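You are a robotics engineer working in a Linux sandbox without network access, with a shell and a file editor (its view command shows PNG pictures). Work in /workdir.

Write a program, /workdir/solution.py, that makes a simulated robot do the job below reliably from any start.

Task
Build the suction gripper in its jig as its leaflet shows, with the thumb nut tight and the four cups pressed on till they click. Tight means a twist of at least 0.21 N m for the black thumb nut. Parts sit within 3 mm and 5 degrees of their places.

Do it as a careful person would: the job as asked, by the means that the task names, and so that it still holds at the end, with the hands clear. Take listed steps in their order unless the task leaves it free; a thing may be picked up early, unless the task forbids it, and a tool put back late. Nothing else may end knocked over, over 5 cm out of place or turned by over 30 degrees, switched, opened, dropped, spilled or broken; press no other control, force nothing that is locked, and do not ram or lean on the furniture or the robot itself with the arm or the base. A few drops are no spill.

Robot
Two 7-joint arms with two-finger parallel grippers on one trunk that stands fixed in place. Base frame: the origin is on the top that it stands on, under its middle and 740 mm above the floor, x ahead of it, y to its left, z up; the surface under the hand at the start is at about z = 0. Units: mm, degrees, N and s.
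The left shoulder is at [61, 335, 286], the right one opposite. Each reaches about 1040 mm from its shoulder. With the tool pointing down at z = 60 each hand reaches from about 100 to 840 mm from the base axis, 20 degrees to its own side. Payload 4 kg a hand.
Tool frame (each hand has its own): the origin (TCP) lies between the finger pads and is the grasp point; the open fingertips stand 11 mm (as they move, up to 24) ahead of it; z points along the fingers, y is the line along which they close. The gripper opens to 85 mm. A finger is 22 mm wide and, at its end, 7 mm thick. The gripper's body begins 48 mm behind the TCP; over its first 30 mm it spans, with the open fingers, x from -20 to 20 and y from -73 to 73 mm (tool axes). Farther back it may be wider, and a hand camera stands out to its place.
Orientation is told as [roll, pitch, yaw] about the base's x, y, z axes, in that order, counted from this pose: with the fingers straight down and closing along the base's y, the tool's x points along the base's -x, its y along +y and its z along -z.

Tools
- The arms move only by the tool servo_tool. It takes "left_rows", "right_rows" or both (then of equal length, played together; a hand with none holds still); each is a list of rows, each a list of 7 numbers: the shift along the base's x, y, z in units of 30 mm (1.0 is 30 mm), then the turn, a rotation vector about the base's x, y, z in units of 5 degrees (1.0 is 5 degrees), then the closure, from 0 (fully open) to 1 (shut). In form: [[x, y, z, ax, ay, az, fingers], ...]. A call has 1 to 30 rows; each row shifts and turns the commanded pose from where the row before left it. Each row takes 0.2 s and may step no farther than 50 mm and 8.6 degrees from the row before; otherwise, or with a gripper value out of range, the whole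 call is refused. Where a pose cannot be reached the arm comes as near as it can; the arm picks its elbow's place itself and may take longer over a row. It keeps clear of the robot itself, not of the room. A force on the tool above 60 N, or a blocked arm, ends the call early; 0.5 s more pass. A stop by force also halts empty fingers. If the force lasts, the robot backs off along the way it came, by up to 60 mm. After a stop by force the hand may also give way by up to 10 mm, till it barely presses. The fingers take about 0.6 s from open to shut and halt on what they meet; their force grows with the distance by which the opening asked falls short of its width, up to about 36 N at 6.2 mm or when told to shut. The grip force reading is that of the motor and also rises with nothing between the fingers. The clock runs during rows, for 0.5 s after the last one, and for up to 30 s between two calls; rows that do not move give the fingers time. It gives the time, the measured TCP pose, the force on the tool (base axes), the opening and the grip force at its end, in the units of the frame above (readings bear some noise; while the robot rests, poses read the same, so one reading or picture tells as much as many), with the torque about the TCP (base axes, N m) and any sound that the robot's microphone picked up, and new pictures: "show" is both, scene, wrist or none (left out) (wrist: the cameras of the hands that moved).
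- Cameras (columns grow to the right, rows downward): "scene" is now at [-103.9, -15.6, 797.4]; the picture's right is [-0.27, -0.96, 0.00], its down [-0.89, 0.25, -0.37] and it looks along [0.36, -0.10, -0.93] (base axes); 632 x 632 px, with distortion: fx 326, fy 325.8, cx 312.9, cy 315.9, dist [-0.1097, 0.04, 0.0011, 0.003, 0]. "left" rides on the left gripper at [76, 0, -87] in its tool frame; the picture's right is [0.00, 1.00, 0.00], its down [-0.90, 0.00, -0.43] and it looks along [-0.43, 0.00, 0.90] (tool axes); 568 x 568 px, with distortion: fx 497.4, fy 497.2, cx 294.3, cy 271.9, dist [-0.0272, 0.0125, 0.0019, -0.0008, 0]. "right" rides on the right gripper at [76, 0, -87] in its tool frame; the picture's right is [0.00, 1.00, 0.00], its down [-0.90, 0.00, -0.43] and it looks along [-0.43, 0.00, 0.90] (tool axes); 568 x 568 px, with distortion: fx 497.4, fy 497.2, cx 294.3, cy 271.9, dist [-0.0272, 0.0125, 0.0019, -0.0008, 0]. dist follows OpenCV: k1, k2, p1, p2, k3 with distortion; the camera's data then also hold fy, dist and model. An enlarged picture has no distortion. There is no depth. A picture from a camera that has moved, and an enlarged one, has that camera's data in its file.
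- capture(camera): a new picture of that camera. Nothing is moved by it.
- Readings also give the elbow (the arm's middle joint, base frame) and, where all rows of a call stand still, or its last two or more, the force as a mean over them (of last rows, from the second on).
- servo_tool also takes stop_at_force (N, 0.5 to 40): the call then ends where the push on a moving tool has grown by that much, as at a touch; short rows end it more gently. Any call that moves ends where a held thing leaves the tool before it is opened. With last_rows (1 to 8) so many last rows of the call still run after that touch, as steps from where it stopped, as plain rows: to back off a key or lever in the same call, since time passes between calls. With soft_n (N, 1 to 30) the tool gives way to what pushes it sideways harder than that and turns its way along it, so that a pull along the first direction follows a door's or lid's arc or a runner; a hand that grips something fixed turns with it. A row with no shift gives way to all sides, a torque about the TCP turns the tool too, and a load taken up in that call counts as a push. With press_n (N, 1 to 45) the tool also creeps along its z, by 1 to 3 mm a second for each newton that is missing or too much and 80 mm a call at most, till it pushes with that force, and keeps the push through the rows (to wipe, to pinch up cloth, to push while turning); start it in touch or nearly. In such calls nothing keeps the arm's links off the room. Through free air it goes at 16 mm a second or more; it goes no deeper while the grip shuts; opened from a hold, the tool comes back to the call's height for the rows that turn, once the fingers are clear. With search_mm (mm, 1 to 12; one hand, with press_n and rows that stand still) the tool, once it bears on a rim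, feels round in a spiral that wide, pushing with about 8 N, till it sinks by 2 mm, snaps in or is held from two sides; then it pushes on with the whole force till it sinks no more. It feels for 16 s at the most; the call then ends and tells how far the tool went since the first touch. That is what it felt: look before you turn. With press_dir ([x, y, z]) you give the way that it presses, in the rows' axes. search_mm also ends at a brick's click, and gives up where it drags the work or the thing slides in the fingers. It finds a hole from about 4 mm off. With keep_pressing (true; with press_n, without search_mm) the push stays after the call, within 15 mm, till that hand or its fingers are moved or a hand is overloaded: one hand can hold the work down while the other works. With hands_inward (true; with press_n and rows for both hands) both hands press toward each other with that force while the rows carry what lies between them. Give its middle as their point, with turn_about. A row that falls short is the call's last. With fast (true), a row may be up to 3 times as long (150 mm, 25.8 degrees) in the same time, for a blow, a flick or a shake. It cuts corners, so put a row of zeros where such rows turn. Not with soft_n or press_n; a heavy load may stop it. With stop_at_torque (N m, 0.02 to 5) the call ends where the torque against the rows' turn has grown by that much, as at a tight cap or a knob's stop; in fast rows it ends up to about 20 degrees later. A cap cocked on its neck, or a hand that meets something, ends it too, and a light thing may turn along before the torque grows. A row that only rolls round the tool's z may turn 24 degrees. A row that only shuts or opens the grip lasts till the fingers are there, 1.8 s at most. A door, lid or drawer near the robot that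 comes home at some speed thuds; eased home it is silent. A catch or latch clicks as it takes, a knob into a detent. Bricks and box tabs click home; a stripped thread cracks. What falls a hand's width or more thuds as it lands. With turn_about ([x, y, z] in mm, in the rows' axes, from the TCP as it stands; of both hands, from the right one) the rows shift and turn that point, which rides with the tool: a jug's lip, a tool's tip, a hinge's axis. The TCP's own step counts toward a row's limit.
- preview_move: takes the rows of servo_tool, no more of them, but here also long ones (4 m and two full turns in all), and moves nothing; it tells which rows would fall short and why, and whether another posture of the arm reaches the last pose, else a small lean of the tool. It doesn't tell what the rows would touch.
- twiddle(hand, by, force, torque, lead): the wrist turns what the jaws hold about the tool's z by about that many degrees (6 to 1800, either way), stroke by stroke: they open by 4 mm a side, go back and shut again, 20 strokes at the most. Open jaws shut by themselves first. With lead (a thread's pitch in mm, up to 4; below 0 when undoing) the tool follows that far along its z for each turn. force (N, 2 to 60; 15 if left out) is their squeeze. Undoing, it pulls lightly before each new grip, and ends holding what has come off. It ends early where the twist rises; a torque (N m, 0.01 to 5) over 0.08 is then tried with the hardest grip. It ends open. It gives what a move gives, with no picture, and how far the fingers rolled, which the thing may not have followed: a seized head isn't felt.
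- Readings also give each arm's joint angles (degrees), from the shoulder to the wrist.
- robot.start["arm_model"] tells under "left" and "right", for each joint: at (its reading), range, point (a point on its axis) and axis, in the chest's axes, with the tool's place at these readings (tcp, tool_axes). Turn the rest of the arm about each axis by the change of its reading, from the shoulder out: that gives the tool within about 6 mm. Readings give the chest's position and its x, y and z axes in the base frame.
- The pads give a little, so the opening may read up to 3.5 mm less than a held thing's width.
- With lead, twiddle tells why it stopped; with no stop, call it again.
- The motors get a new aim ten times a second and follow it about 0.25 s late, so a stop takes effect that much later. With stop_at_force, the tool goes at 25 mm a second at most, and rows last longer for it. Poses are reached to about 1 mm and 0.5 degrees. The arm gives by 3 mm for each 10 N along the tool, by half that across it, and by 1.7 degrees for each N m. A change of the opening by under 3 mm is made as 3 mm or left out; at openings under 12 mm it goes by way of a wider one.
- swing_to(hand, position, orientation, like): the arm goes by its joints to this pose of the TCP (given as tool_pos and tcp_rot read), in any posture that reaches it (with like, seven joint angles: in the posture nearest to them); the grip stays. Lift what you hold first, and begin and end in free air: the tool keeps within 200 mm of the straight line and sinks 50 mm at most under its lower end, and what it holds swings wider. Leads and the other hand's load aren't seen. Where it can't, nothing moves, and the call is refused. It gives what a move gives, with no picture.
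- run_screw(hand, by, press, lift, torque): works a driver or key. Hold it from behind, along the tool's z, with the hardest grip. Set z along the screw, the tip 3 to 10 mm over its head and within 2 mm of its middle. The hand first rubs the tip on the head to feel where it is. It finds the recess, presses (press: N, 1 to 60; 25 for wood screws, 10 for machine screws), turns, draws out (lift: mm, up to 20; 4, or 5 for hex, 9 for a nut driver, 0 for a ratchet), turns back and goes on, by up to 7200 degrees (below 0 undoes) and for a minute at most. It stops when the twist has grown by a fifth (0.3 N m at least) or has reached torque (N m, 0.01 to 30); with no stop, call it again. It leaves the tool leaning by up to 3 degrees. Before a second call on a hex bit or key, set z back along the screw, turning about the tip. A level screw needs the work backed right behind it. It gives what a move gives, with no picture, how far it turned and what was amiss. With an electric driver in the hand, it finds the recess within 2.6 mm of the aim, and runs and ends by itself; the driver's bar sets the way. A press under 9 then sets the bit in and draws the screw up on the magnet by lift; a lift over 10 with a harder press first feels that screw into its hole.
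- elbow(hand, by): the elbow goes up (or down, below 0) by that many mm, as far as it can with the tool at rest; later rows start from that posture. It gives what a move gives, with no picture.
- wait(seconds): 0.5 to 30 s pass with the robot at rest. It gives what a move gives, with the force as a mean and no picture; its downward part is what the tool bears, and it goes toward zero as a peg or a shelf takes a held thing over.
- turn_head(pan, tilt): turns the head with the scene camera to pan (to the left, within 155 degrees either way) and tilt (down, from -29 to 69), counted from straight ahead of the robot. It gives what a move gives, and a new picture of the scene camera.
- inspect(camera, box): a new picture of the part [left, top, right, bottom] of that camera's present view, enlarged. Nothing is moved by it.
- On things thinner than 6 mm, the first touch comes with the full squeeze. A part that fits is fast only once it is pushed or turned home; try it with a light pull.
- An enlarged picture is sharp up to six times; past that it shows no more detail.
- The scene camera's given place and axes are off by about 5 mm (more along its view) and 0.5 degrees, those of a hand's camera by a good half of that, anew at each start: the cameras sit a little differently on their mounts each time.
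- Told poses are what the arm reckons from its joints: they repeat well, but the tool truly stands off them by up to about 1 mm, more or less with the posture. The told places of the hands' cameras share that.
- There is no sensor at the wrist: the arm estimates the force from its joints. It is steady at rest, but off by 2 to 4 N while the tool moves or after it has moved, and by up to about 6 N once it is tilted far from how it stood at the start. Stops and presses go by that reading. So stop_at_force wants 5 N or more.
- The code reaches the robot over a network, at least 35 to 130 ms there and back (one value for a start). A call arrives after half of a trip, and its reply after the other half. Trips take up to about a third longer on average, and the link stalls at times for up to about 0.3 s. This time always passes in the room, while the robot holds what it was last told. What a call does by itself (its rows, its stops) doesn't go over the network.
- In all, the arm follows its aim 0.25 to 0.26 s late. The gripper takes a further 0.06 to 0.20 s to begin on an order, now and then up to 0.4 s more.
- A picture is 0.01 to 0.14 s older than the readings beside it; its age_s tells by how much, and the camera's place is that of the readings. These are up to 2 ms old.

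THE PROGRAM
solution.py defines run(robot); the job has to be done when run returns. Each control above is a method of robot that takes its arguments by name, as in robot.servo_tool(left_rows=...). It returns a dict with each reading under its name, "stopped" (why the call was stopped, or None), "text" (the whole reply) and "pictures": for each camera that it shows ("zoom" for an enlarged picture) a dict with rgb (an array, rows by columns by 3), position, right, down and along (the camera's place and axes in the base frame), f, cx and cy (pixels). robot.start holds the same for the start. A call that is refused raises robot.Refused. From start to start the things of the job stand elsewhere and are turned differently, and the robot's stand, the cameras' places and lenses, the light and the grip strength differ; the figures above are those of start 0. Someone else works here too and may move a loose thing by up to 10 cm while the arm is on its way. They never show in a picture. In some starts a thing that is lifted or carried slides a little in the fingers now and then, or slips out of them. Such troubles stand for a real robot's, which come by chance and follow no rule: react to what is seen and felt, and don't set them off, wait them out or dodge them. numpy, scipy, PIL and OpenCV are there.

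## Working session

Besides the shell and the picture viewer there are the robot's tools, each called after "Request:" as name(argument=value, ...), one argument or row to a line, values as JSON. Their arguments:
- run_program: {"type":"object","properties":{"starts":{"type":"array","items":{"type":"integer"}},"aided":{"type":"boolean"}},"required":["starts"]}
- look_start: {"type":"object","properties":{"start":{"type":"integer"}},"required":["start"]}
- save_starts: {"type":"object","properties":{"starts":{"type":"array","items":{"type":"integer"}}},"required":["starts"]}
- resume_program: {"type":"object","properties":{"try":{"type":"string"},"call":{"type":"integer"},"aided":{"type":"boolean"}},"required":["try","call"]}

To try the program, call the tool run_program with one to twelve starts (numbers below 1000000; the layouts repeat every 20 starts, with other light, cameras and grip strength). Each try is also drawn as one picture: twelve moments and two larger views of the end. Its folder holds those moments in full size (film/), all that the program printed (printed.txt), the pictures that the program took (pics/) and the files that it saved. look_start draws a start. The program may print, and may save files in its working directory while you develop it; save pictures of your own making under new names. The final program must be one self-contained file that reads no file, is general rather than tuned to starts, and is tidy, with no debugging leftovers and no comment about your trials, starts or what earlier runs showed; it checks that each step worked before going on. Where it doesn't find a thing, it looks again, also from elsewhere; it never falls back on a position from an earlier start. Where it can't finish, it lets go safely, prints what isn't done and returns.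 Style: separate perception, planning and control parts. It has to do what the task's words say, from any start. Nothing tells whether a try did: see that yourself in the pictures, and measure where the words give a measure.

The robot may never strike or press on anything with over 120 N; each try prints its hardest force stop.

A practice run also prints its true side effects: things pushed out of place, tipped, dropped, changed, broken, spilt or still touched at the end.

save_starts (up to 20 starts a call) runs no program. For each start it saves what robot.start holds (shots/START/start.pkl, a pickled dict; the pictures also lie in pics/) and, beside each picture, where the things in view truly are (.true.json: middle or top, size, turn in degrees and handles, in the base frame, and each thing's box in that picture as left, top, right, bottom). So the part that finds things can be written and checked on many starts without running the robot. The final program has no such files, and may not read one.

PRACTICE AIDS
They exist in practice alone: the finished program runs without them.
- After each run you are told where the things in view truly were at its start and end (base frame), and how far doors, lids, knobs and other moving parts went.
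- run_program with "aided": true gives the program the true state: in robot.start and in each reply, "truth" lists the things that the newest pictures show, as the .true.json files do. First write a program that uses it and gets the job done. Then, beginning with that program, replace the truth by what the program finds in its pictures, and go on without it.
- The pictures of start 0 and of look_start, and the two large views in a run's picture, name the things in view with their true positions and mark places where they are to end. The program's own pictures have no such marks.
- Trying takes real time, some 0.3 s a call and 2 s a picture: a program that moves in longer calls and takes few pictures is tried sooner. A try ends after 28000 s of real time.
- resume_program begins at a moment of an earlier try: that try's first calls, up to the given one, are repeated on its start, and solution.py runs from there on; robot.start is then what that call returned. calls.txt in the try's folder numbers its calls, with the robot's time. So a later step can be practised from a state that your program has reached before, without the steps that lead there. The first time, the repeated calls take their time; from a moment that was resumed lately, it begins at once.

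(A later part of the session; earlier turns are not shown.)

```bash
cd /workdir && ls && wc -l src/*.py dev/*.py && cat build.sh && cat src/00_head.py src/10_shapes.py
```

```text
build.sh
dev
pics
runs
shots
solution.py
src
start0
   88 src/00_head.py
  229 src/10_shapes.py
  367 src/20_view.py
  217 src/30_plan.py
  165 src/40_arm.py
  250 src/50_job.py
   48 dev/base.py
   50 dev/collect.py
   35 dev/fits.py
   20 dev/g_grip.py
   29 dev/g_jig.py
   49 dev/g_parts.py
   19 dev/g_side.py
   15 dev/lg.py
   13 dev/lib.py
   15 dev/mont.py
   11 dev/pk.py
   45 dev/shim.py
   11 dev/t0.py
   23 dev/t_col.py
   18 dev/t_seg0.py
   29 dev/t_sv.py
  110 dev/vis.py
   20 dev/x1.py
   23 dev/x2.py
    9 dev/x3.py
   10 dev/x4.py
 1918 total
#!/bin/sh
cd /workdir; cat src/*.py > solution.py; [ "$1" = final ] || cat dev/shim.py $1 >> solution.py; python3 -c "import solution" && wc -l solution.py; rm -rf __pycache__
"""Builds the suction gripper in its jig.

The file has five parts: geometry (poses and the shapes of the kit), perception
(pictures to poses), planning (grasps and paths), control (one arm) and the job.
Units are mm, degrees and N; a pose is a 4 x 4 matrix in the base frame.
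"""
import copy
import math
from dataclasses import dataclass, field
from functools import cached_property
from itertools import product

import cv2
import numpy as np
from numpy.linalg import inv, norm
from scipy.ndimage import gaussian_filter1d, median_filter
from scipy.spatial import cKDTree
from scipy.spatial.transform import Rotation

# =============================================================================
# Geometry
# =============================================================================

UP = np.array([0.0, 0.0, 1.0])


def shift(x=0.0, y=0.0, z=0.0):
    pose = np.eye(4)
    pose[:3, 3] = x, y, z
    return pose


def turn(x=0.0, y=0.0, z=0.0):
    """The pose of a rotation vector."""
    pose = np.eye(4)
    pose[:3, :3] = Rotation.from_rotvec([x, y, z], degrees=True).as_matrix()
    return pose


def twist(six):
    return shift(*six[:3]) @ turn(*six[3:])


def flat(x, y, yaw=0.0, z=0.0):
    return shift(x, y, z) @ turn(z=yaw)


def apply(pose, points):
    return np.asarray(points, float) @ pose[:3, :3].T + pose[:3, 3]


def rotation_vector(pose):
    return Rotation.from_matrix(pose[:3, :3]).as_rotvec(degrees=True)


def heading(pose):
    """The yaw of a pose whose y axis is about level."""
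    return math.degrees(math.atan2(-pose[0, 1], pose[1, 1]))


def angle_between(a, b):
    return math.degrees(math.atan2(norm(np.cross(a, b)), np.dot(a, b)))


def wrap(angle, period=360.0):
    return (angle + period / 2) % period - period / 2


def raised(pose, height):
    return shift(z=height) @ pose


def grid(*axes):
    return np.stack(np.meshgrid(*axes, indexing="ij"), -1).reshape(-1, len(axes))


def span(half, step):
    count = int(half / step)
    return np.arange(-count, count + 1) * step


TOOL_DOWN = turn(y=180.0)


def tool_pose(position, yaw=0.0, pitch=0.0):
    """A tool pose; at yaw 0 the camera is on the robot's side, a pitch over 0 lowers it."""
    return flat(position[0], position[1], yaw, position[2]) @ turn(y=-pitch) @ TOOL_DOWN



def outline_of(x0, y0, x1, y1, z):
    corners = [(x0, y0, z), (x1, y0, z), (x1, y1, z), (x0, y1, z)]
    return [(corners[i - 1], corners[i]) for i in range(4)]


def posts_of(x0, y0, x1, y1, z0, z1):
    return [((x, y, z0), (x, y, z1)) for x in (x0, x1) for y in (y0, y1)]


def line_points(a, b, step):
    """Points along a line, each with its direction."""
    a, b = np.array(a, float), np.array(b, float)
    count = max(1, round(norm(b - a) / step))
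    points = a + np.outer((np.arange(count) + 0.5) / count, b - a)
    return np.hstack([points, np.tile((b - a) / norm(b - a), (count, 1))])


def ring_points(x, y, z, radius, step):
    """Points round a level circle, each with its direction."""
    count = max(12, round(2 * np.pi * radius / step))
    angle = (np.arange(count) + 0.5) * 2 * np.pi / count
    cos, sin, level = np.cos(angle), np.sin(angle), np.zeros(count)
    return np.column_stack([x + radius * cos, y + radius * sin, z + level, -sin, cos, level])


class Shape:
    """A solid of boxes and turned bodies less bores, with the edges that pictures show of it.

    A box is (low corner, high corner), a turned body (x, y, [(radius, z), ...]), a bore
    (x, y, radius, floor) and a ring (x, y, z, radius).
    """

    SIGHT_STEPS = np.concatenate([np.arange(0.4, 4.0, 0.6), np.arange(4.0, 60.0, 2.5)])

    def __init__(self, boxes=(), turned=(), bores=(), lines=(), rings=(), step=1.5):
        self.boxes = [np.sort(np.array(box, float), axis=0) for box in boxes]
        self.turned = [(x, y, np.array(profile, float)) for x, y, profile in turned]
        self.bores, self.step = bores, step
        self.walls = [(x, y, low, high) for x, y, profile in self.turned
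                      for low, high in zip(profile, profile[1:]) if high[1] - low[1] > 2.5]
        self.creases = np.vstack([np.zeros((0, 6))] + [line_points(*l, step) for l in lines]
                                 + [ring_points(*r, step) for r in rings])
        self.pieces = [grid(*box.T) for box in self.boxes]
        self.pieces += [np.vstack([ring_points(x, y, z, r, 3.0)[:, :3] for r, z in pair])
                        for x, y, profile in self.turned for pair in zip(profile, profile[1:])]
        corners = np.vstack(self.pieces)
        self.low, self.high = corners.min(0), corners.max(0)
        self.middle = (self.low + self.high) / 2

    def contains(self, points, margin=0.1):
        x, y, z = np.moveaxis(points, -1, 0)
        inside = np.zeros(x.shape, bool)
        for low, high in self.boxes:
            inside |= np.all((points > low + margin) & (points < high - margin), -1)
        for cx, cy, profile in self.turned:
            radius = np.interp(z, profile[:, 1], profile[:, 0]) - margin
            inside |= ((z > profile[0, 1] + margin) & (z < profile[-1, 1] - margin)
                       & (np.hypot(x - cx, y - cy) < radius))
        for cx, cy, radius, floor in self.bores:
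            inside &= (np.hypot(x - cx, y - cy) > radius + margin) | (z < floor - margin)
        return inside

    def in_sight(self, points, eye, margin=0.1):
        """Which points the shape doesn't hide from an eye."""
        sight = (eye - points) / norm(eye - points, axis=1, keepdims=True)
        rays = points[:, None] + sight[:, None] * self.SIGHT_STEPS[:, None]
        return ~self.contains(rays, margin).any(1)

    def edges(self, eye):
        """The edge points seen from an eye in the shape's frame, and their directions."""
        found = [self.creases]
        for x, y, (r0, z0), (r1, z1) in self.walls:
            radius_at_eye = r0 + (r1 - r0) * (eye[2] - z0) / (z1 - z0)
            cosine = radius_at_eye / max(math.hypot(eye[0] - x, eye[1] - y), 1e-6)
            if abs(cosine) < 0.98:
                for side in (-1, 1):
                    angle = math.atan2(eye[1] - y, eye[0] - x) + side * math.acos(cosine)
                    cos, sin = math.cos(angle), math.sin(angle)
                    found.append(line_points((x + r0 * cos, y + r0 * sin, z0),
                                             (x + r1 * cos, y + r1 * sin, z1), self.step))
        found = np.vstack(found)
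        found = found[self.in_sight(found[:, :3], eye)]
        return found[:, :3], found[:, 3:]

    @cached_property
    def skin(self):
        """Points spread over the surface."""
        found = []
        for low, high in self.boxes:
            axes = [np.linspace(a, b, int((b - a) / 5) + 2) for a, b in zip(low, high)]
            points = grid(*axes)
            found.append(points[np.any(np.isclose(points, low) | np.isclose(points, high), 1)])
        for x, y, profile in self.turned:
            for low, high in zip(profile, profile[1:]):
                for radius, z in np.linspace(low, high, int(norm(high - low) / 5) + 2):
                    found.append(ring_points(x, y, z, radius, 5.0)[:, :3])
        return np.vstack(found)


RING_PLACES = [(66.0, 0.0), (-66.0, 0.0), (0.0, 50.0), (0.0, -50.0)]
CORNERS = [(1, 1), (1, -1), (-1, 1), (-1, -1)]


def jig_shape():
    outer, inner, plate, frame, ring = (33.15, 26.15), (28.6, 21.6), 10.0, 16.7, 18.0
    boxes = [((-90, -72, 0), (90, 72, plate))]
    for side in (-1, 1):
        boxes.append(((-outer[0], side * inner[1], 0), (outer[0], side * outer[1], frame)))
        boxes.append(((side * inner[0], -outer[1], 0), (side * outer[0], outer[1], frame)))
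    lines = outline_of(-90, -72, 90, 72, plate - 0.5)
    for x, y in (outer, inner):
        lines += outline_of(-x, -y, x, y, plate) + outline_of(-x, -y, x, y, frame)
    circles = [(ring, 14.5), (plate, 14.5), (ring, 11.5), (ring - 1.4, 10.4), (plate, 10.4)]
    rings = [(x, y, z, radius) for x, y in RING_PLACES for z, radius in circles]
    rings += [(78 * i, 60 * j, 12.0, 3.8) for i, j in CORNERS]
    bores = [(x, y, radius, floor) for x, y in RING_PLACES
             for radius, floor in ((10.4, plate), (11.5, ring - 1.4))]
    turned = [(x, y, [(14.5, plate - 1), (14.5, ring)]) for x, y in RING_PLACES]
    return Shape(boxes, turned, bores, lines, rings, step=2.5)


def hub_shape():
    x, y, body, top = 27.75, 20.75, 22.0, 28.0
    blocks = [(12.1 * i, 12.2 * j, x * i, y * j) for i, j in CORNERS]
    boxes = [((-x, -y, 0), (x, y, body))] + [((a, b, 0), (c, d, top)) for a, b, c, d in blocks]
    lines = outline_of(-x, -y, x, y, 0) + posts_of(-x, -y, x, y, 0, top)
    lines += [line for block in blocks for line in outline_of(*block, top)]
    for side in (-1, 1):
        lines.append(((-12.1, side * y, body), (12.1, side * y, body)))
        lines.append(((side * x, -12.2, body), (side * x, 12.2, body)))
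    stud = [(4.0, body), (4.0, 59.8), (3.0, 61.0)]
    return Shape(boxes, [(0, 0, stud)], lines=lines, rings=[(0, 0, 61.0, 3.0)])


def arm_shape(half_length, hole_place, notch_up):
    x, y, top, notch = half_length - 0.13, 10.86, 14.0, 11.55
    web = (0.0, 6.85) if notch_up else (7.15, top)
    whole, cut, floor = (0.0, top, web[1]) if notch_up else (top, 0.0, web[0])
    boxes = [((side * notch, -y, 0), (side * x, y, top)) for side in (-1, 1)]
    boxes.append(((-x, -y, web[0]), (x, y, web[1])))
    lines = (outline_of(notch, -y, x, y, cut) + outline_of(-x, -y, -notch, y, cut)
             + outline_of(-x, -y, x, y, whole) + outline_of(-notch, -y, notch, y, floor)
             + posts_of(-x, -y, x, y, 0, top) + posts_of(-notch, -y, notch, y, floor, cut))
    rings = [(side * hole_place, 0, z, 7.0) for side in (-1, 1) for z in (0, top)]
    rings += [(0, 0, z, 5.0) for z in web]
    bores = [(-hole_place, 0, 7.0, -1), (hole_place, 0, 7.0, -1), (0, 0, 5.0, -1)]
    return Shape(boxes, (), bores, lines, rings, step=2.0)


def round_shape(profile, circles, bores=()):
    return Shape(turned=[(0, 0, profile)], bores=[(0, 0, *bore) for bore in bores],
                 rings=[(0, 0, z, radius) for radius, z in circles], step=1.0)


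def holder_shape():
    profile = [(9.93, 0), (9.93, 21.3), (6.04, 21.31), (6.04, 43), (4.02, 46)]
    return round_shape(profile, [profile[0], profile[1], profile[3], profile[4], (1.93, 46)])


def disc_shape():
    profile = [(17, 0), (17, 8.55), (16.55, 9)]
    return round_shape(profile, [(17, 0.3), (16.8, 8.8), (4.9, 8.7), (4.9, 0.3)], [(4.9, -1)])


def nut_shape():
    profile = [(10, 0), (10, 4), (13.7, 4.01), (13.7, 14)]
    circles = [profile[0], profile[2], profile[3], (4.41, 14), (4.41, 0)]
    return round_shape(profile, circles, [(4.41, -1)])


def cup_shape():
    profile = [(10.55, 0), (10.55, 10), (15.03, 14.4), (11.1, 17.5), (15.55, 21.4),
               (11.1, 23.9), (16.05, 30)]
    return round_shape(profile, profile[::2] + [(1.92, 24.5)], [(15.0, 24.4)])


def finger_reach(width):
    """How far the fingertips stand ahead of the TCP at this opening."""
    return 24.3 - 57 * (1 - math.sqrt(1 - ((width / 2 - 5.5) / 57) ** 2))


def hand_boxes(width):
    """The fingers, the gripper's body and the camera, as boxes in the tool's frame."""
    tip, pad = finger_reach(width), width / 2
    boxes = [((-20, -50, -80), (20, 50, -48)), ((-46, -46, -260), (46, 46, -75)),
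             ((40, -46, -125), (100, 46, -70))]
    for side in (-1, 1):
        boxes += [((-11, side * pad, tip - 7), (11, side * (pad + 7), tip)),
                  ((-11, side * pad, tip - 38), (11, side * (pad + 13), tip - 7)),
                  ((-20, side * pad, -70), (20, side * (pad + 31), tip - 36))]
    return [np.sort(np.array(box, float), axis=0) for box in boxes]


@dataclass(frozen=True, eq=False)
class Kind:
    """What is known of a thing beforehand."""
    name: str
    shape: Shape
    colour: str
    girth: float            # half the width of its outline
    least_score: float      # a fit that scores less is something else
    yaw_step: float = 0.0   # the step of a search through its yaw; 0 for round things


JIG = Kind("jig", jig_shape(), "pale", 72.0, 0.5, 3.0)
HUB = Kind("hub", hub_shape(), "pale", 22.0, 0.4, 6.0)
HOLDER = Kind("cup holder", holder_shape(), "brass", 10.0, 0.42)
LONG_ARM = Kind("long blue arm", arm_shape(79.0, 66.0, True), "blue", 12.0, 0.5, 3.0)
SHORT_ARM = Kind("short black arm", arm_shape(63.0, 50.0, False), "dark", 12.0, 0.5, 3.0)
DISC = Kind("clamp disc", disc_shape(), "pale", 16.0, 0.5)
NUT = Kind("thumb nut", nut_shape(), "dark", 14.0, 0.6)
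CUP = Kind("suction cup", cup_shape(), "red", 16.0, 0.55)


@dataclass(eq=False)
class Thing:
    kind: Kind
    pose: np.ndarray
    score: float = 0.0

    @property
    def middle(self):
        return apply(self.pose, self.kind.shape.middle)

    @property
    def skin(self):
        return apply(self.pose, self.kind.shape.skin)
```

```bash
cd /workdir && cat src/20_view.py
```

```text
# =============================================================================
# Perception
# =============================================================================

BENCH_X, BENCH_Y = (0.0, 620.0), (-620.0, 620.0)


def blurred(image, sigma):
    return cv2.GaussianBlur(image.astype(np.float32), (0, 0), sigma)


def sampled(image, pixels):
    """The image's values at an array of pixels of three axes."""
    pixels = pixels.astype(np.float32)
    return cv2.remap(image, pixels[..., 0], pixels[..., 1], cv2.INTER_LINEAR,
                     borderMode=cv2.BORDER_REPLICATE)


def round_kernel(radius):
    size = 2 * max(1, round(radius)) + 1
    return cv2.getStructuringElement(cv2.MORPH_ELLIPSE, (size, size))


class View:
    """A picture without distortion, its camera's pose, and a mask of what is hidden in it."""

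    def __init__(self, rgb, pose, focal, centre):
        self.rgb, self.pose, self.focal, self.centre = rgb, pose, focal, np.array(centre, float)
        self.hidden = np.zeros(rgb.shape[:2], bool)
        self.blockers = []

    @classmethod
    def of(cls, picture, correction=np.eye(4)):
        pose = shift(*picture["position"])
        axes = np.column_stack([picture["right"], picture["down"], picture["along"]])
        pose[:3, :3] = Rotation.from_matrix(axes).as_matrix()
        return cls(picture["rgb"], pose @ correction, picture["f"], (picture["cx"], picture["cy"]))

    def shrunk(self, factor):
        size = [round(n * factor) for n in self.rgb.shape[1::-1]]
        factor = size[0] / self.rgb.shape[1]
        small = View(cv2.resize(self.rgb, size, interpolation=cv2.INTER_AREA), self.pose,
                     self.focal * factor, (self.centre + 0.5) * factor - 0.5)
        small.hidden = cv2.resize(self.hidden.astype(np.uint8), size) > 0
        return small

    @property
    def eye(self):
        return self.pose[:3, 3]

    def pixels_of(self, in_camera):
        return self.focal * in_camera[..., :2] / np.maximum(in_camera[..., 2:], 1.0) + self.centre

    def project(self, points):
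        return self.pixels_of(apply(inv(self.pose), points))

    def point_at(self, pixels, height):
        """Where the sight through each pixel meets a level plane."""
        level = (np.asarray(pixels, float) - self.centre) / self.focal
        sight = level @ self.pose[:3, :2].T + self.pose[:3, 2]
        return self.eye + sight * (height - self.eye[2]) / np.minimum(sight[..., 2:], -1e-3)

    def scale_at(self, point):
        """Pixels to the mm."""
        return self.focal / max(apply(inv(self.pose), point)[2], 1.0)

    def looked_up(self, mask, pixels):
        """The mask's value at each pixel; false outside the picture."""
        pixels = np.rint(pixels).astype(int)
        inside = np.clip(pixels, 2, np.array(mask.shape[::-1]) - 3)
        return mask[inside[..., 1], inside[..., 0]] & np.all(inside == pixels, -1)

    def shows(self, pixels):
        return self.looked_up(~self.hidden, pixels)

    def silhouette(self, pieces, pose):
        mask = np.zeros(self.hidden.shape, np.uint8)
        for piece in pieces:
            pixels = np.clip(self.project(apply(pose, piece)), -20000, 20000)
            cv2.fillConvexPoly(mask, cv2.convexHull(np.rint(pixels * 8).astype(np.int32)), 1, shift=3)
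        return mask

    def hiding(self, pieces, pose, margin=3):
        """The same view with a body's outline masked."""
        other = copy.copy(self)
        other.hidden = self.hidden | (cv2.dilate(self.silhouette(pieces, pose), round_kernel(margin)) > 0)
        return other

    def without(self, things, margin=3):
        view = self
        for thing in things:
            view = view.hiding(thing.kind.shape.pieces, thing.pose, margin)
        return view

    def among(self, things):
        """The same view, knowing that these things hide what lies behind them."""
        other = copy.copy(self)
        other.blockers = things
        return other

    @cached_property
    def tones(self):
        """The picture on a scale on which its grain is about even."""
        return blurred(20 * np.sqrt(self.rgb + 8.0), 0.6)

    @cached_property
    def edge_field(self):
        """At each pixel twice the angle of the edge there, as a vector as long as it is clear."""
        image = blurred(self.tones, 0.7)
        dx, dy = (cv2.Sobel(image, cv2.CV_32F, *order, scale=1 / 8) for order in ((1, 0), (0, 1)))
        xx, yy, xy = (blurred(product.sum(2), 0.7) for product in (dx * dx, dy * dy, dx * dy))
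        grain = 6 * np.median(xx + yy) + 8
        return np.dstack([yy - xx, -2 * xy]) / (xx + yy + grain)[..., None]

    @cached_property
    def colours(self):
        """Masks of the kit's colours, judged against the blue of the bench around."""
        light = np.log(blurred(self.rgb, 1.0) + 6)
        warmth = light[..., 0] - light[..., 2]
        green = light[..., 1] - (light[..., 0] + light[..., 2]) / 2
        counts, steps = np.histogram(warmth[np.abs(green) < 0.12], np.arange(-0.7, -0.08, 0.02))
        usual = steps[counts.argmax()] + 0.01
        bench = (np.abs(warmth - usual) < 0.08) & (np.abs(green) < 0.12)
        reach = self.rgb.shape[0] / 20
        weight = blurred(bench, reach) + 1e-3

        def over_bench(channel):
            mean = channel[bench].mean() if bench.any() else 0.0
            return channel - mean - blurred((channel - mean) * bench, reach) / weight

        warmth, green, level = over_bench(warmth), over_bench(green), over_bench(light.mean(2))
        plain = (np.abs(green) < 0.12) & (warmth > -0.1) & (warmth < 0.6)
        masks = {"red": (warmth > 0.7) & (green < -0.14),
                 "brass": (warmth > 0.6) & (green > 0.08),
                 "blue": warmth < -0.45,
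                 "dark": plain & (level < -0.25) & ((warmth > 0.1) | (level < -0.7)),
                 "pale": plain & (level > -0.45) & ((warmth > 0.11) | (level > 0.3))}
        masks["any"] = (np.any(list(masks.values()), 0) | (warmth > 0.2) | (np.abs(green) > 0.15))
        return masks

    def edges_of(self, shape, pose):
        """A shape's edge points in sight: in its own frame, as pixels, and their pixel normals."""
        points, directions = shape.edges(apply(inv(pose), self.eye))
        for other in self.blockers:
            free = other.kind.shape.in_sight(apply(inv(other.pose) @ pose, points),
                                             apply(inv(other.pose), self.eye), -0.5)
            points, directions = points[free], directions[free]
        pixels = self.project(apply(pose, points))
        along = self.project(apply(pose, points + 0.01 * directions)) - pixels
        along /= norm(along, axis=1, keepdims=True) + 1e-12
        return points, pixels, np.column_stack([along[:, 1], -along[:, 0]])


def doubled(normals):
    """Edge directions in the form of the edge field."""
    x, y = normals.T
    return np.column_stack([y * y - x * x, -2 * x * y])


def nearest_edges(view, pixels, normals, reach):
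    """For each pixel the step along its normal to the likeliest edge, and that edge's strength."""
    steps = np.arange(-reach - 3, reach + 3.01, 0.5)
    line = pixels[:, None] + steps[:, None] * normals[:, None]
    beside = np.column_stack([-normals[:, 1], normals[:, 0]])[:, None]
    profile = np.mean([sampled(view.tones, line + side * beside) for side in range(-2, 3)], 0)
    slope = 2 * norm(gaussian_filter1d(profile, 1.5, axis=1, order=1), axis=2)
    is_peak = (slope >= np.roll(slope, 1, 1)) & (slope > np.roll(slope, -1, 1)) & (np.abs(steps) <= reach)
    merit = np.sqrt(np.maximum(slope - 2, 0)) * is_peak * np.exp(-0.5 * (steps / (0.6 * reach)) ** 2)
    rows, best = np.arange(len(pixels)), merit.argmax(1).clip(1, len(steps) - 2)
    before, at, after = (slope[rows, best + k] for k in (-1, 0, 1))
    fraction = 0.25 * (before - after) / np.minimum(before - 2 * at + after, -1e-6)
    return steps[best] + fraction, np.where(merit[rows, best] > 0, at, 0.0)


def fit_edges(views, shape, placed, spread, reaches):
    """The parameters at which a shape's edges lie on those of the pictures.

    placed(parameters) gives the shape's pose for each view; spread is how far each
    parameter is expected to stray from 0, and reaches the search widths in pixels.
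    """
    spread = np.array(spread, float)
    scaled = np.zeros(len(spread))
    for reach in reaches:
        matches = []
        for index, (view, pose) in enumerate(zip(views, placed(scaled * spread))):
            points, pixels, normals = view.edges_of(shape, pose)
            seen = view.shows(pixels)
            if seen.any():
                points, pixels, normals = points[seen], pixels[seen], normals[seen]
                steps, strength = nearest_edges(view, pixels, normals, reach)
                matches.append((index, points, pixels + steps[:, None] * normals, normals,
                                np.minimum(strength / 12, 1.0)))
        if not matches:
            break

        def misfit(trial):
            poses = placed(trial * spread)
            return np.concatenate([((views[i].project(apply(poses[i], points)) - goal) * normals).sum(1)
                                   for i, points, goal, normals, _ in matches])

        error = misfit(scaled)
        slopes = np.column_stack([(misfit(scaled + 1e-4 * unit) - error) / 1e-4
                                  for unit in np.eye(len(spread))])
        trust = np.concatenate([match[4] for match in matches])
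        step = np.zeros(len(spread))
        for attempt in range(6):
            tolerance = reach * (0.25 if attempt else 0.6)
            weighted = slopes.T * trust / (1 + ((error + slopes @ step) / tolerance) ** 2) / 10
            step = -np.linalg.solve(weighted @ slopes + np.eye(len(spread)), weighted @ error + scaled)
        scaled += step
    return scaled * spread


def edge_support(view, shape, pose):
    """How well the picture bears out a shape's edges, from 0 to 1; hidden ones count a little."""
    _, pixels, normals = view.edges_of(shape, pose)
    seen = view.shows(pixels)
    if not seen.any():
        return 0.0
    agreement = (sampled(view.edge_field, pixels[None, seen])[0] * doubled(normals[seen])).sum()
    return float(agreement / max(seen.sum(), 0.5 * len(seen)))


ON_BENCH = (8.0, 8.0, 0.0, 0.0, 0.0, 8.0)


def refined(view, thing, spread=ON_BENCH, reach=2.5, axes=np.eye(4)):
    """The thing with its pose fitted to the picture.

    It may shift along and turn about the given axes by about spread; reach is in mm.
    """
    frame = axes.copy()
    frame[:3, 3] = thing.middle
    inside = inv(frame) @ thing.pose
    widest = max(reach * view.scale_at(thing.middle), 3.0)
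    reaches = [widest, *np.geomspace(widest, 2.0, 5), 2.0]
    change = fit_edges([view], thing.kind.shape, lambda six: [frame @ twist(six) @ inside], spread, reaches)
    pose = frame @ twist(change) @ inside
    return Thing(thing.kind, pose, edge_support(view, thing.kind.shape, pose))


def colour_support(view, thing):
    """The share of a thing's outline that has its colour, less that share of a band around it."""
    body = view.silhouette(thing.kind.shape.pieces, thing.pose)
    scale = view.scale_at(thing.middle)
    band = cv2.dilate(body, round_kernel(5 * scale)) > cv2.dilate(body, round_kernel(2 * scale))
    body, band, mask = (body > 0) & ~view.hidden, band & ~view.hidden, view.colours[thing.kind.colour]
    return float(mask[body].sum() / (body.sum() + 1) - mask[band].sum() / (band.sum() + 1))


def slid_to_match(view, layers, thing, radius):
    """The thing, shifted on its level by up to radius to where the picture is most like it."""
    shape, scale = thing.kind.shape, view.scale_at(thing.middle)
    _, pixels, normals = view.edges_of(shape, thing.pose)
    middle = view.project(thing.middle)
    half = int(np.abs(pixels - middle).max() + 5 * scale + 2)
    if half > len(layers):
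        return Thing(thing.kind, thing.pose, -1.0)
    corner = np.rint(middle).astype(int) - half
    patch = View(np.zeros((2 * half + 1, 2 * half + 1, 3)), view.pose, view.focal, view.centre - corner)
    body = patch.silhouette(shape.pieces, thing.pose)
    band = cv2.dilate(body, round_kernel(4 * scale)) - body
    edges = np.zeros(body.shape + (2,), np.float32)
    columns, rows = (np.rint(pixels).astype(int) - corner).T
    np.add.at(edges, (rows, columns), doubled(normals) / len(pixels))
    template = np.dstack([blurred(edges, 0.8), 0.5 * (body / body.sum() - band / band.sum())])

    play = int(radius * scale) + 1
    window = cv2.warpAffine(layers, np.column_stack([np.eye(2), play - corner]),
                            (len(body) + 2 * play,) * 2, flags=cv2.INTER_NEAREST)
    _, score, _, best = cv2.minMaxLoc(cv2.matchTemplate(window, template.astype(np.float32), cv2.TM_CCORR))
    offset = view.point_at(middle + np.array(best) - play, thing.middle[2]) - thing.middle
    return Thing(thing.kind, shift(*offset) @ thing.pose, score)


def found_near(view, kind, poses, radius):
    """The best fit of a kind within radius of any of these poses."""
    scale = view.scale_at(apply(poses[0], kind.shape.middle))
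    coarse = view.shrunk(1.1 / scale) if scale > 1.5 else view
    layers = np.dstack([coarse.edge_field, coarse.colours[kind.colour]]) * ~coarse.hidden[..., None]
    best = max((slid_to_match(coarse, layers, Thing(kind, pose), radius) for pose in poses),
               key=lambda thing: thing.score)
    best = refined(view, best)
    best.score = (2 * best.score + colour_support(view, best)) / 3
    return best


def colour_spots(view, kind):
    """The places where a patch of the kind's colour has about its width, likeliest first."""
    scale = view.scale_at(view.point_at(np.array(view.hidden.shape[::-1]) / 2, 0.0))
    mask = cv2.medianBlur((view.colours[kind.colour] & ~view.hidden).astype(np.uint8), 3)
    if kind.colour != "brass":
        mask = cv2.morphologyEx(mask, cv2.MORPH_CLOSE, round_kernel((4 + kind.girth / 8) * scale))
    depth = blurred(cv2.distanceTransform(mask, cv2.DIST_L2, 5), 1.0)
    rows, columns = np.nonzero((depth >= cv2.dilate(depth, np.ones((7, 7)))) & (depth > 2))
    places = view.point_at(np.column_stack([columns, rows]), kind.shape.middle[2])
    girths = depth[rows, columns] / [view.scale_at(place) for place in places]
    oddness = np.abs(np.log(girths / kind.girth))
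    spots = []
    for index in np.argsort(oddness):
        if oddness[index] < 0.6 and all(norm(places[index] - spot) > 25 for spot in spots):
            spots.append(places[index])
    return spots


def on_bench(place):
    return BENCH_X[0] < place[0] < BENCH_X[1] and BENCH_Y[0] < place[1] < BENCH_Y[1]


def found_anywhere(view, kind, count):
    """Up to count upright things of a kind in the picture, best first."""
    yaws = np.arange(0, 180, kind.yaw_step or 180)
    radius = 40 if kind in (LONG_ARM, SHORT_ARM) else 0.2 * kind.girth + 15
    found = []
    for spot in filter(on_bench, colour_spots(view, kind)):
        if sum(thing.score > kind.least_score + 0.15 for thing in found) >= count:
            break
        thing = found_near(view, kind, [flat(spot[0], spot[1], yaw) for yaw in yaws], radius)
        if thing.score > kind.least_score:
            found = distinct(found + [thing])
    return found[:count]


def distinct(things):
    """The things, best first, without those that overlap a better one."""
    kept = []
    for thing in sorted(things, key=lambda thing: -thing.score):
        inside = [other.kind.shape.contains(apply(inv(other.pose), thing.skin), -1.0) for other in kept]
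        if all(share.mean() < 0.1 for share in inside):
            kept.append(thing)
    return kept


def camera_correction(views, jig):
    """How a hand camera truly sits, from pictures of the jig with the hand turned in place."""
    def placed(values):
        pose = jig.pose @ twist(values[6:])
        return [view.pose @ inv(twist(values[:6])) @ inv(view.pose) @ pose for view in views]

    spread = [3.0] * 3 + [0.4] * 3 + [10.0, 10.0, 0.0, 0.15, 0.15, 3.0]
    values = fit_edges(views, JIG.shape, placed, spread, [18, 14, 10, 7, 5, 4, 3, 2.5, 2])
    support = min(edge_support(view, JIG.shape, pose) for view, pose in zip(views, placed(values)))
    return twist(values[:6]), support


def clutter_in(view):
    """Points on whatever else stands on the bench: low things, and boards that lean back."""
    step = 5.0
    xs, ys = np.arange(BENCH_X[0], BENCH_X[1] + 100, step), np.arange(*BENCH_Y, step)
    cells = grid(xs, ys, [0.0]).reshape(len(xs), len(ys), 3)
    foreign = view.colours["any"] & ~view.hidden
    taken = view.looked_up(foreign, view.project(cells)).astype(np.uint8)
    taken = cv2.morphologyEx(taken, cv2.MORPH_OPEN, np.ones((4, 4)))
    _, labels, sizes, _ = cv2.connectedComponentsWithStats(taken)
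    is_board = (sizes[labels, cv2.CC_STAT_AREA] * step ** 2 > 120 ** 2) & (taken > 0)
    points = [np.zeros((0, 3))]
    standing = cells[(taken > 0) & ~is_board]
    for height in np.arange(5, 60, 10):
        standing = standing[view.looked_up(foreign, view.project(standing + height * UP))]
        points.append(standing + height * UP)
    columns = np.flatnonzero(is_board.any(0))
    if len(columns):
        feet = cells[median_filter(is_board.argmax(0)[columns], 15, mode="nearest"), columns]
        points += [feet + height * np.array([0.5, 0.0, 1.0]) for height in np.arange(0, 280, 8)]
    return np.vstack(points)
```

```bash
cd /workdir && cat src/30_plan.py src/40_arm.py
```

```text
# =============================================================================
# Planning
# =============================================================================

@dataclass(frozen=True)
class Grip:
    """A way to take an upright part: where, along which line, and how low the fingertips go."""
    width: float
    tip_height: float
    along: float = 0.0
    yaw: float = 0.0


def all_round(width, tip_height):
    return [Grip(width, tip_height, 0.0, yaw) for yaw in range(0, 360, 15)]


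def beside_middle(distance):
    """The two grips on an arm that leave its middle under the camera."""
    return [Grip(22.0, 2.5, distance, 0.0), Grip(22.0, 2.5, -distance, 180.0)]


GRIPS = {
    HUB: [Grip(width, 10.0, 0.0, yaw) for width, yaw in ((42, 0), (42, 180), (56, 90), (56, 270))],
    HOLDER: all_round(20.0, 11.0),
    LONG_ARM: beside_middle(41.0),
    SHORT_ARM: beside_middle(36.0),
    DISC: all_round(34.0, 2.5),
    NUT: all_round(28.0, 4.0),
    CUP: all_round(32.0, 3.0),
}


@dataclass(frozen=True, eq=False)
class Step:
    """A part's place in the jig, and the height of its underside where it first meets anything."""
    kind: Kind
    seat: np.ndarray
    entry: float


STEPS = ([Step(HUB, flat(0, 0, 0, 10), 17.0)]
         + [Step(HOLDER, flat(x, y, 0, 10), 18.0) for x, y in RING_PLACES]
         + [Step(LONG_ARM, flat(0, 0, 0, 32), 71.0), Step(SHORT_ARM, flat(0, 0, 90, 32), 68.0),
            Step(DISC, flat(0, 0, 0, 46), 71.0), Step(NUT, flat(0, 0, 0, 55), 71.0)]
         + [Step(CUP, flat(x, y, 0, 46), 56.0) for x, y in RING_PLACES])

OPEN_BY = 18.0          # the opening beyond a part's width on the way down to it
RELEASE_BY = 10.0       # and on the way up from it
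LOOK_HEIGHT = 90.0      # above a grasp, for the first look
CARRY_HEIGHT = 88.0     # of a carried part's underside
HOVER_GAP = 6.0         # above a part's entry, for the last look
LEAST_CLEARANCE = 2.5


class Reach:
    """What one arm can reach, judged by where the wrist is from the shoulder."""

    WRIST_BEHIND_TCP = 309.5
    NEAREST, FARTHEST = 262.0, 712.0
    MOST_ROLL = 148.0

    def __init__(self, shoulder):
        self.shoulder = np.array(shoulder, float)
        self.side = 1 if shoulder[1] > 0 else -1

    def to_wrist(self, tool):
        return tool[:3, 3] - self.WRIST_BEHIND_TCP * tool[:3, 2] - self.shoulder

    def bearing(self, tool):
        x, y, _ = self.to_wrist(tool)
        return math.degrees(math.atan2(y, x))

    def roll(self, tool):
        """The angle of the last joint, about."""
        return wrap(180 + self.side * (self.bearing(tool) - heading(tool)))

    def strain(self, tool):
        """The cost of a pose: 0 for an easy one, infinite out of reach."""
        stretch, roll = norm(self.to_wrist(tool)), abs(self.roll(tool))
        if not self.NEAREST < stretch < self.FARTHEST or roll > self.MOST_ROLL:
            return math.inf
        return max(roll - 110, 0) / 8 + max(300 - stretch, stretch - 670, 0) / 8

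    def route(self, start, goal, start_roll=None, lag=1.0, stride=40.0):
        """Poses from start to goal that keep off the shoulder and the last joint's stop.

        With a lag over 1 the tool turns late on the way, under 1 early.
        """
        rolls = [self.roll(start), self.roll(goal)]
        if start_roll is not None:
            rolls[0] = start_roll + wrap(rolls[0] - start_roll)
        yaws = [self.bearing(tool) + self.side * (180 - roll) for tool, roll in zip((start, goal), rolls)]
        leans = [rotation_vector(turn(z=-yaw) @ tool @ TOOL_DOWN) for tool, yaw in zip((start, goal), yaws)]
        count = int(max(norm(goal[:3, 3] - start[:3, 3]) / stride,
                        math.hypot(yaws[1] - yaws[0], norm(leans[1] - leans[0])) / 7.5)) + 1
        poses = []
        for done in np.arange(1, count) / count:
            turned = done ** lag if lag >= 1 else 1 - (1 - done) ** (1 / lag)
            tool = (shift(*(start[:3, 3] + done * (goal[:3, 3] - start[:3, 3])))
                    @ turn(z=yaws[0] + turned * (yaws[1] - yaws[0]))
                    @ turn(*(leans[0] + turned * (leans[1] - leans[0]))) @ TOOL_DOWN)
            poses.append(self.off_the_shoulder(tool))
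        return poses + [goal]

    def off_the_shoulder(self, tool):
        wrist = self.to_wrist(tool)
        wanted = math.sqrt(max(self.NEAREST ** 2 - wrist[2] ** 2, 0.0))
        return shift(*(wrist[:2] * max(wanted / norm(wrist[:2]) - 1, 0.0))) @ tool


def column_points(x, y, radius, height):
    return np.vstack([ring_points(x, y, z, radius, 10.0)[:, :3] for z in np.arange(0, height, 10.0)])


class Room:
    """Points on everything that a hand and its load have to keep clear of."""

    def __init__(self, clouds):
        self.points = np.vstack(clouds)
        self.tree = cKDTree(self.points)

    def hand_clearance(self, tool, opening):
        near = self.points[self.tree.query_ball_point(apply(tool, (0, 0, -90)), 190.0)]
        inside = apply(inv(tool), near)
        gaps = [norm(np.maximum(low - inside, 0) + np.maximum(inside - high, 0), axis=1).min(initial=50.0)
                for low, high in hand_boxes(opening)]
        return min(gaps)

    def load_clearance(self, thing):
        return float(min(self.tree.query(thing.skin, distance_upper_bound=50.0)[0].min(), 50.0))

    def route_clearance(self, poses, opening, load=None):
        """The least gap on a route; load is a thing with its pose in the tool's frame."""
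        gaps = [self.hand_clearance(tool, opening) for tool in poses]
        if load is not None:
            gaps += [self.load_clearance(Thing(load.kind, tool @ load.pose)) for tool in poses]
        return min(gaps)


def crowding(clearance):
    """The cost of a small gap."""
    return math.inf if clearance < LEAST_CLEARANCE else max(14.0 - clearance, 0.0) ** 2 / 5


def clearest_route(reach, room, start, goal, opening, load=None, start_roll=None):
    """The first roomy one of the routes that turn evenly, late or early, and its least gap."""
    best = None
    for lag in (1.0, 3.0, 1 / 3):
        poses = reach.route(start, goal, start_roll, lag)
        gap = room.route_clearance(poses, opening, load)
        if best is None or gap > best[1] + 1:
            best = poses, gap
        if gap > 10:
            break
    return best


def grasp_pose(thing, grip, pitch):
    """The tool's pose for a grip, leaning by pitch about the line along which it closes."""
    bite = 8.0
    place = apply(thing.pose, (grip.along, 0.0, 0.0))
    lean = math.radians(abs(pitch))
    place[2] += grip.tip_height + bite * math.cos(lean) + 11 * math.sin(lean)
    return tool_pose(place, heading(thing.pose) + grip.yaw, pitch) @ shift(z=bite - finger_reach(grip.width))


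def look_pose(grasp):
    return raised(grasp, LOOK_HEIGHT)


def carrying(tool, load):
    """The same pose at the height at which a load is carried."""
    return raised(tool, CARRY_HEIGHT - apply(tool @ load.pose, load.kind.shape.skin)[:, 2].min())


def alike_poses(kind, pose):
    """The poses in which a part is the same as in this one."""
    return [pose @ turn(z=yaw) for yaw in range(0, 360, 180 if kind.yaw_step else 15)]


@dataclass
class Plan:
    """How one hand takes a part, and the pose that the part then gets."""
    hand: str
    grip: Grip
    pitch: float
    grasp: np.ndarray
    goal: np.ndarray = None


def ranked_grasps(thing, reaches, room, ready_hand):
    """The grasps on a thing that are in reach and clear, easiest first."""
    for pitches in ((0,), (-10, 10), (-20, 20), (-30, 30)):
        options = []
        for (hand, reach), grip, pitch in product(reaches.items(), GRIPS[thing.kind], pitches):
            grasp = grasp_pose(thing, grip, pitch)
            cost = max(reach.strain(grasp), reach.strain(look_pose(grasp)))
            if cost < math.inf:
                cost += crowding(room.hand_clearance(grasp, grip.width + OPEN_BY))
                cost += 2.0 * (hand != ready_hand) + abs(reach.roll(grasp)) / 100 + grip.width / 10
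                options.append((cost, Plan(hand, grip, pitch, grasp)))
        yield from (plan for cost, plan in sorted(options, key=lambda o: o[0]) if cost < math.inf)


def ranked_goals(load, goals, width, reach, room, start):
    """The goal poses that a held thing can be brought to, easiest first."""
    options = []
    for goal in goals:
        tool = goal @ inv(load.pose)
        cost = max(reach.strain(tool), reach.strain(carrying(tool, load)))
        if cost < math.inf:
            cost += crowding(room.hand_clearance(tool, width + RELEASE_BY) + 4.0)
            options.append((cost + abs(reach.roll(tool) - reach.roll(start)) / 100, goal))
    return [goal for cost, goal in sorted(options, key=lambda o: o[0]) if cost < math.inf]


# =============================================================================
# Control
# =============================================================================

class Trouble(Exception):
    """Something went otherwise than planned."""


class Link:
    """The robot, with its latest readings."""

    def __init__(self, robot):
        self.robot, self.readings = robot, dict(robot.start)

    def call(self, control, **arguments):
        try:
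            reply = getattr(self.robot, control)(**arguments)
        except self.robot.Refused as refusal:
            raise Trouble(f"{control} was refused: {refusal}") from refusal
        self.readings.update(reply)
        return reply

    def picture(self, camera, box):
        return self.call("inspect", camera=camera, box=[int(side) for side in box])["pictures"]["zoom"]


def rows_between(start, poses, closure, fine=True):
    """The rows that lead through the poses; fine ones keep within a row's limits."""
    rows = []
    for before, after in zip([start] + poses, poses):
        step, rotation = after[:3, 3] - before[:3, 3], rotation_vector(after @ inv(before))
        count = int(max(norm(step) / 48, norm(rotation) / 8.4)) + 1 if fine else 1
        rows += [[*map(float, step / 30 / count), *map(float, rotation / 5 / count), closure]] * count
    return rows


def straight(start, goal, stride):
    """Evenly spaced poses on the line to a goal."""
    step, rotation = goal[:3, 3] - start[:3, 3], rotation_vector(goal @ inv(start))
    count = int(norm(step) / stride) + 1
    poses = [turn(*(rotation * k / count)) @ start for k in range(1, count + 1)]
    for k, pose in enumerate(poses, 1):
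        pose[:3, 3] = start[:3, 3] + step * k / count
    return poses


class Arm:
    """One arm with its gripper and its camera."""

    FULL_OPENING = 85.0
    TOUCH = 7.0
    ELBOW_UP = [-42, 8, 0, 88, 0, 84, 132]

    def __init__(self, link, hand):
        self.link, self.hand = link, hand
        joints = link.readings["arm_model"][hand]["point"]
        self.reach = Reach(np.add(link.readings["chest position"], (*joints[0][:2], joints[1][2])))
        self.rest = tool_pose(self.reach.shoulder + (270, self.reach.side * 250, 85), self.reach.side * 90)
        self.picture_size = link.readings["pictures"][hand]["rgb"].shape[1::-1]
        self.closure = 0.0
        self.correction = None
        self.parked = False
        self.lose_aim()

    def reading(self, name):
        return self.link.readings[f"{self.hand}_{name}"]

    @property
    def pose(self):
        pose = shift(*self.reading("tool_pos"))
        pose[:3, :3] = Rotation.from_euler("xyz", self.reading("tcp_rot"), degrees=True).as_matrix()
        return pose @ TOOL_DOWN

    @property
    def width(self):
        return self.reading("grip_width")

    @property
    def roll(self):
        return self.reading("joint angles")[6]

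    def lose_aim(self):
        """Takes the measured pose for the commanded one, after a move that the robot steered."""
        self.aim, self.aim_checks = self.pose, 1

    def check_aim(self):
        """Draws the reckoned commanded pose towards the mean of where the tool comes to rest."""
        self.aim_checks += 1
        share, error = max(1 / self.aim_checks, 0.15), inv(self.aim) @ self.pose
        self.aim = self.aim @ twist(share * np.r_[error[:3, 3], rotation_vector(error)])

    def play(self, poses, still=0, **options):
        """Goes through the poses and then stands still for some rows; gives the last reply."""
        self.parked = False
        rows = rows_between(self.aim, poses, self.closure) + [[0.0] * 6 + [self.closure]] * still
        for first in range(0, len(rows), 30):
            reply = self.link.call("servo_tool", **{f"{self.hand}_rows": rows[first:first + 30]}, **options)
            if reply["stopped"] or "press_n" in options:
                self.lose_aim()
                return reply
        if poses:
            self.aim = poses[-1]
        return reply

    def follow(self, poses):
        """Goes through free air and checks that it got there."""
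        reply = self.play(poses, still=2)
        if reply["stopped"]:
            raise Trouble(f"the {self.hand} arm stopped: {reply['stopped']}")
        miss = inv(self.pose) @ poses[-1]
        if norm(miss[:3, 3]) > 5 or norm(rotation_vector(miss)) > 3:
            self.lose_aim()
            raise Trouble(f"the {self.hand} arm fell short of its aim")
        self.check_aim()

    def route_to(self, goal, lag=1.0):
        return self.reach.route(self.aim, goal, self.roll, lag)

    def go_straight(self, goal, stride=25.0):
        self.follow(straight(self.aim, goal, stride))

    def feel_down(self, depth, stride=3.0, force=TOUCH):
        """Goes gently down; tells whether a touch stopped it."""
        start, checks = self.aim, self.aim_checks
        reply = self.play(straight(start, raised(start, -depth), stride), still=1, stop_at_force=force)
        if reply["stopped"] and norm((self.pose - start)[:2, 3]) < 2.5:
            self.aim, self.aim_checks = raised(start, (self.pose - start)[2, 3]), min(checks, 3)
        return bool(reply["stopped"])

    def press_down(self, force, rows, **options):
        return self.play([], still=rows, press_n=force, press_dir=[0.0, 0.0, -1.0], **options)

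    def set_opening(self, opening):
        """The opening for the rows that follow."""
        self.closure = float(np.clip(1 - opening / self.FULL_OPENING, 0, 1))

    def open_to(self, opening):
        self.set_opening(opening)
        self.play([], still=3)

    def shut(self):
        self.open_to(0.0)

    def can_follow(self, poses):
        reply = self.link.call("preview_move", **{
            f"{self.hand}_rows": rows_between(self.aim, poses, self.closure, fine=False)})
        return "fall short" not in reply["text"]

    def park(self):
        """Goes from free air to the rest pose, out of the way of the other arm and the head camera."""
        if not self.parked:
            self.follow(self.route_to(self.rest))
            if abs(self.reading("joint angles")[2]) > 25:
                self.link.call("swing_to", hand=self.hand, position=self.rest[:3, 3].tolist(),
                               orientation=[0.0, 0.0, heading(self.rest)], like=self.ELBOW_UP)
                self.lose_aim()
            self.parked = True

    def look(self):
        """A picture from the hand's camera, with the fingers masked."""
        picture = self.link.picture(self.hand, (0, 0, *self.picture_size))
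        view = View.of(picture, np.eye(4) if self.correction is None else self.correction)
        return view.hiding([grid(*box.T) for box in hand_boxes(self.width)[3:]], self.pose)
```

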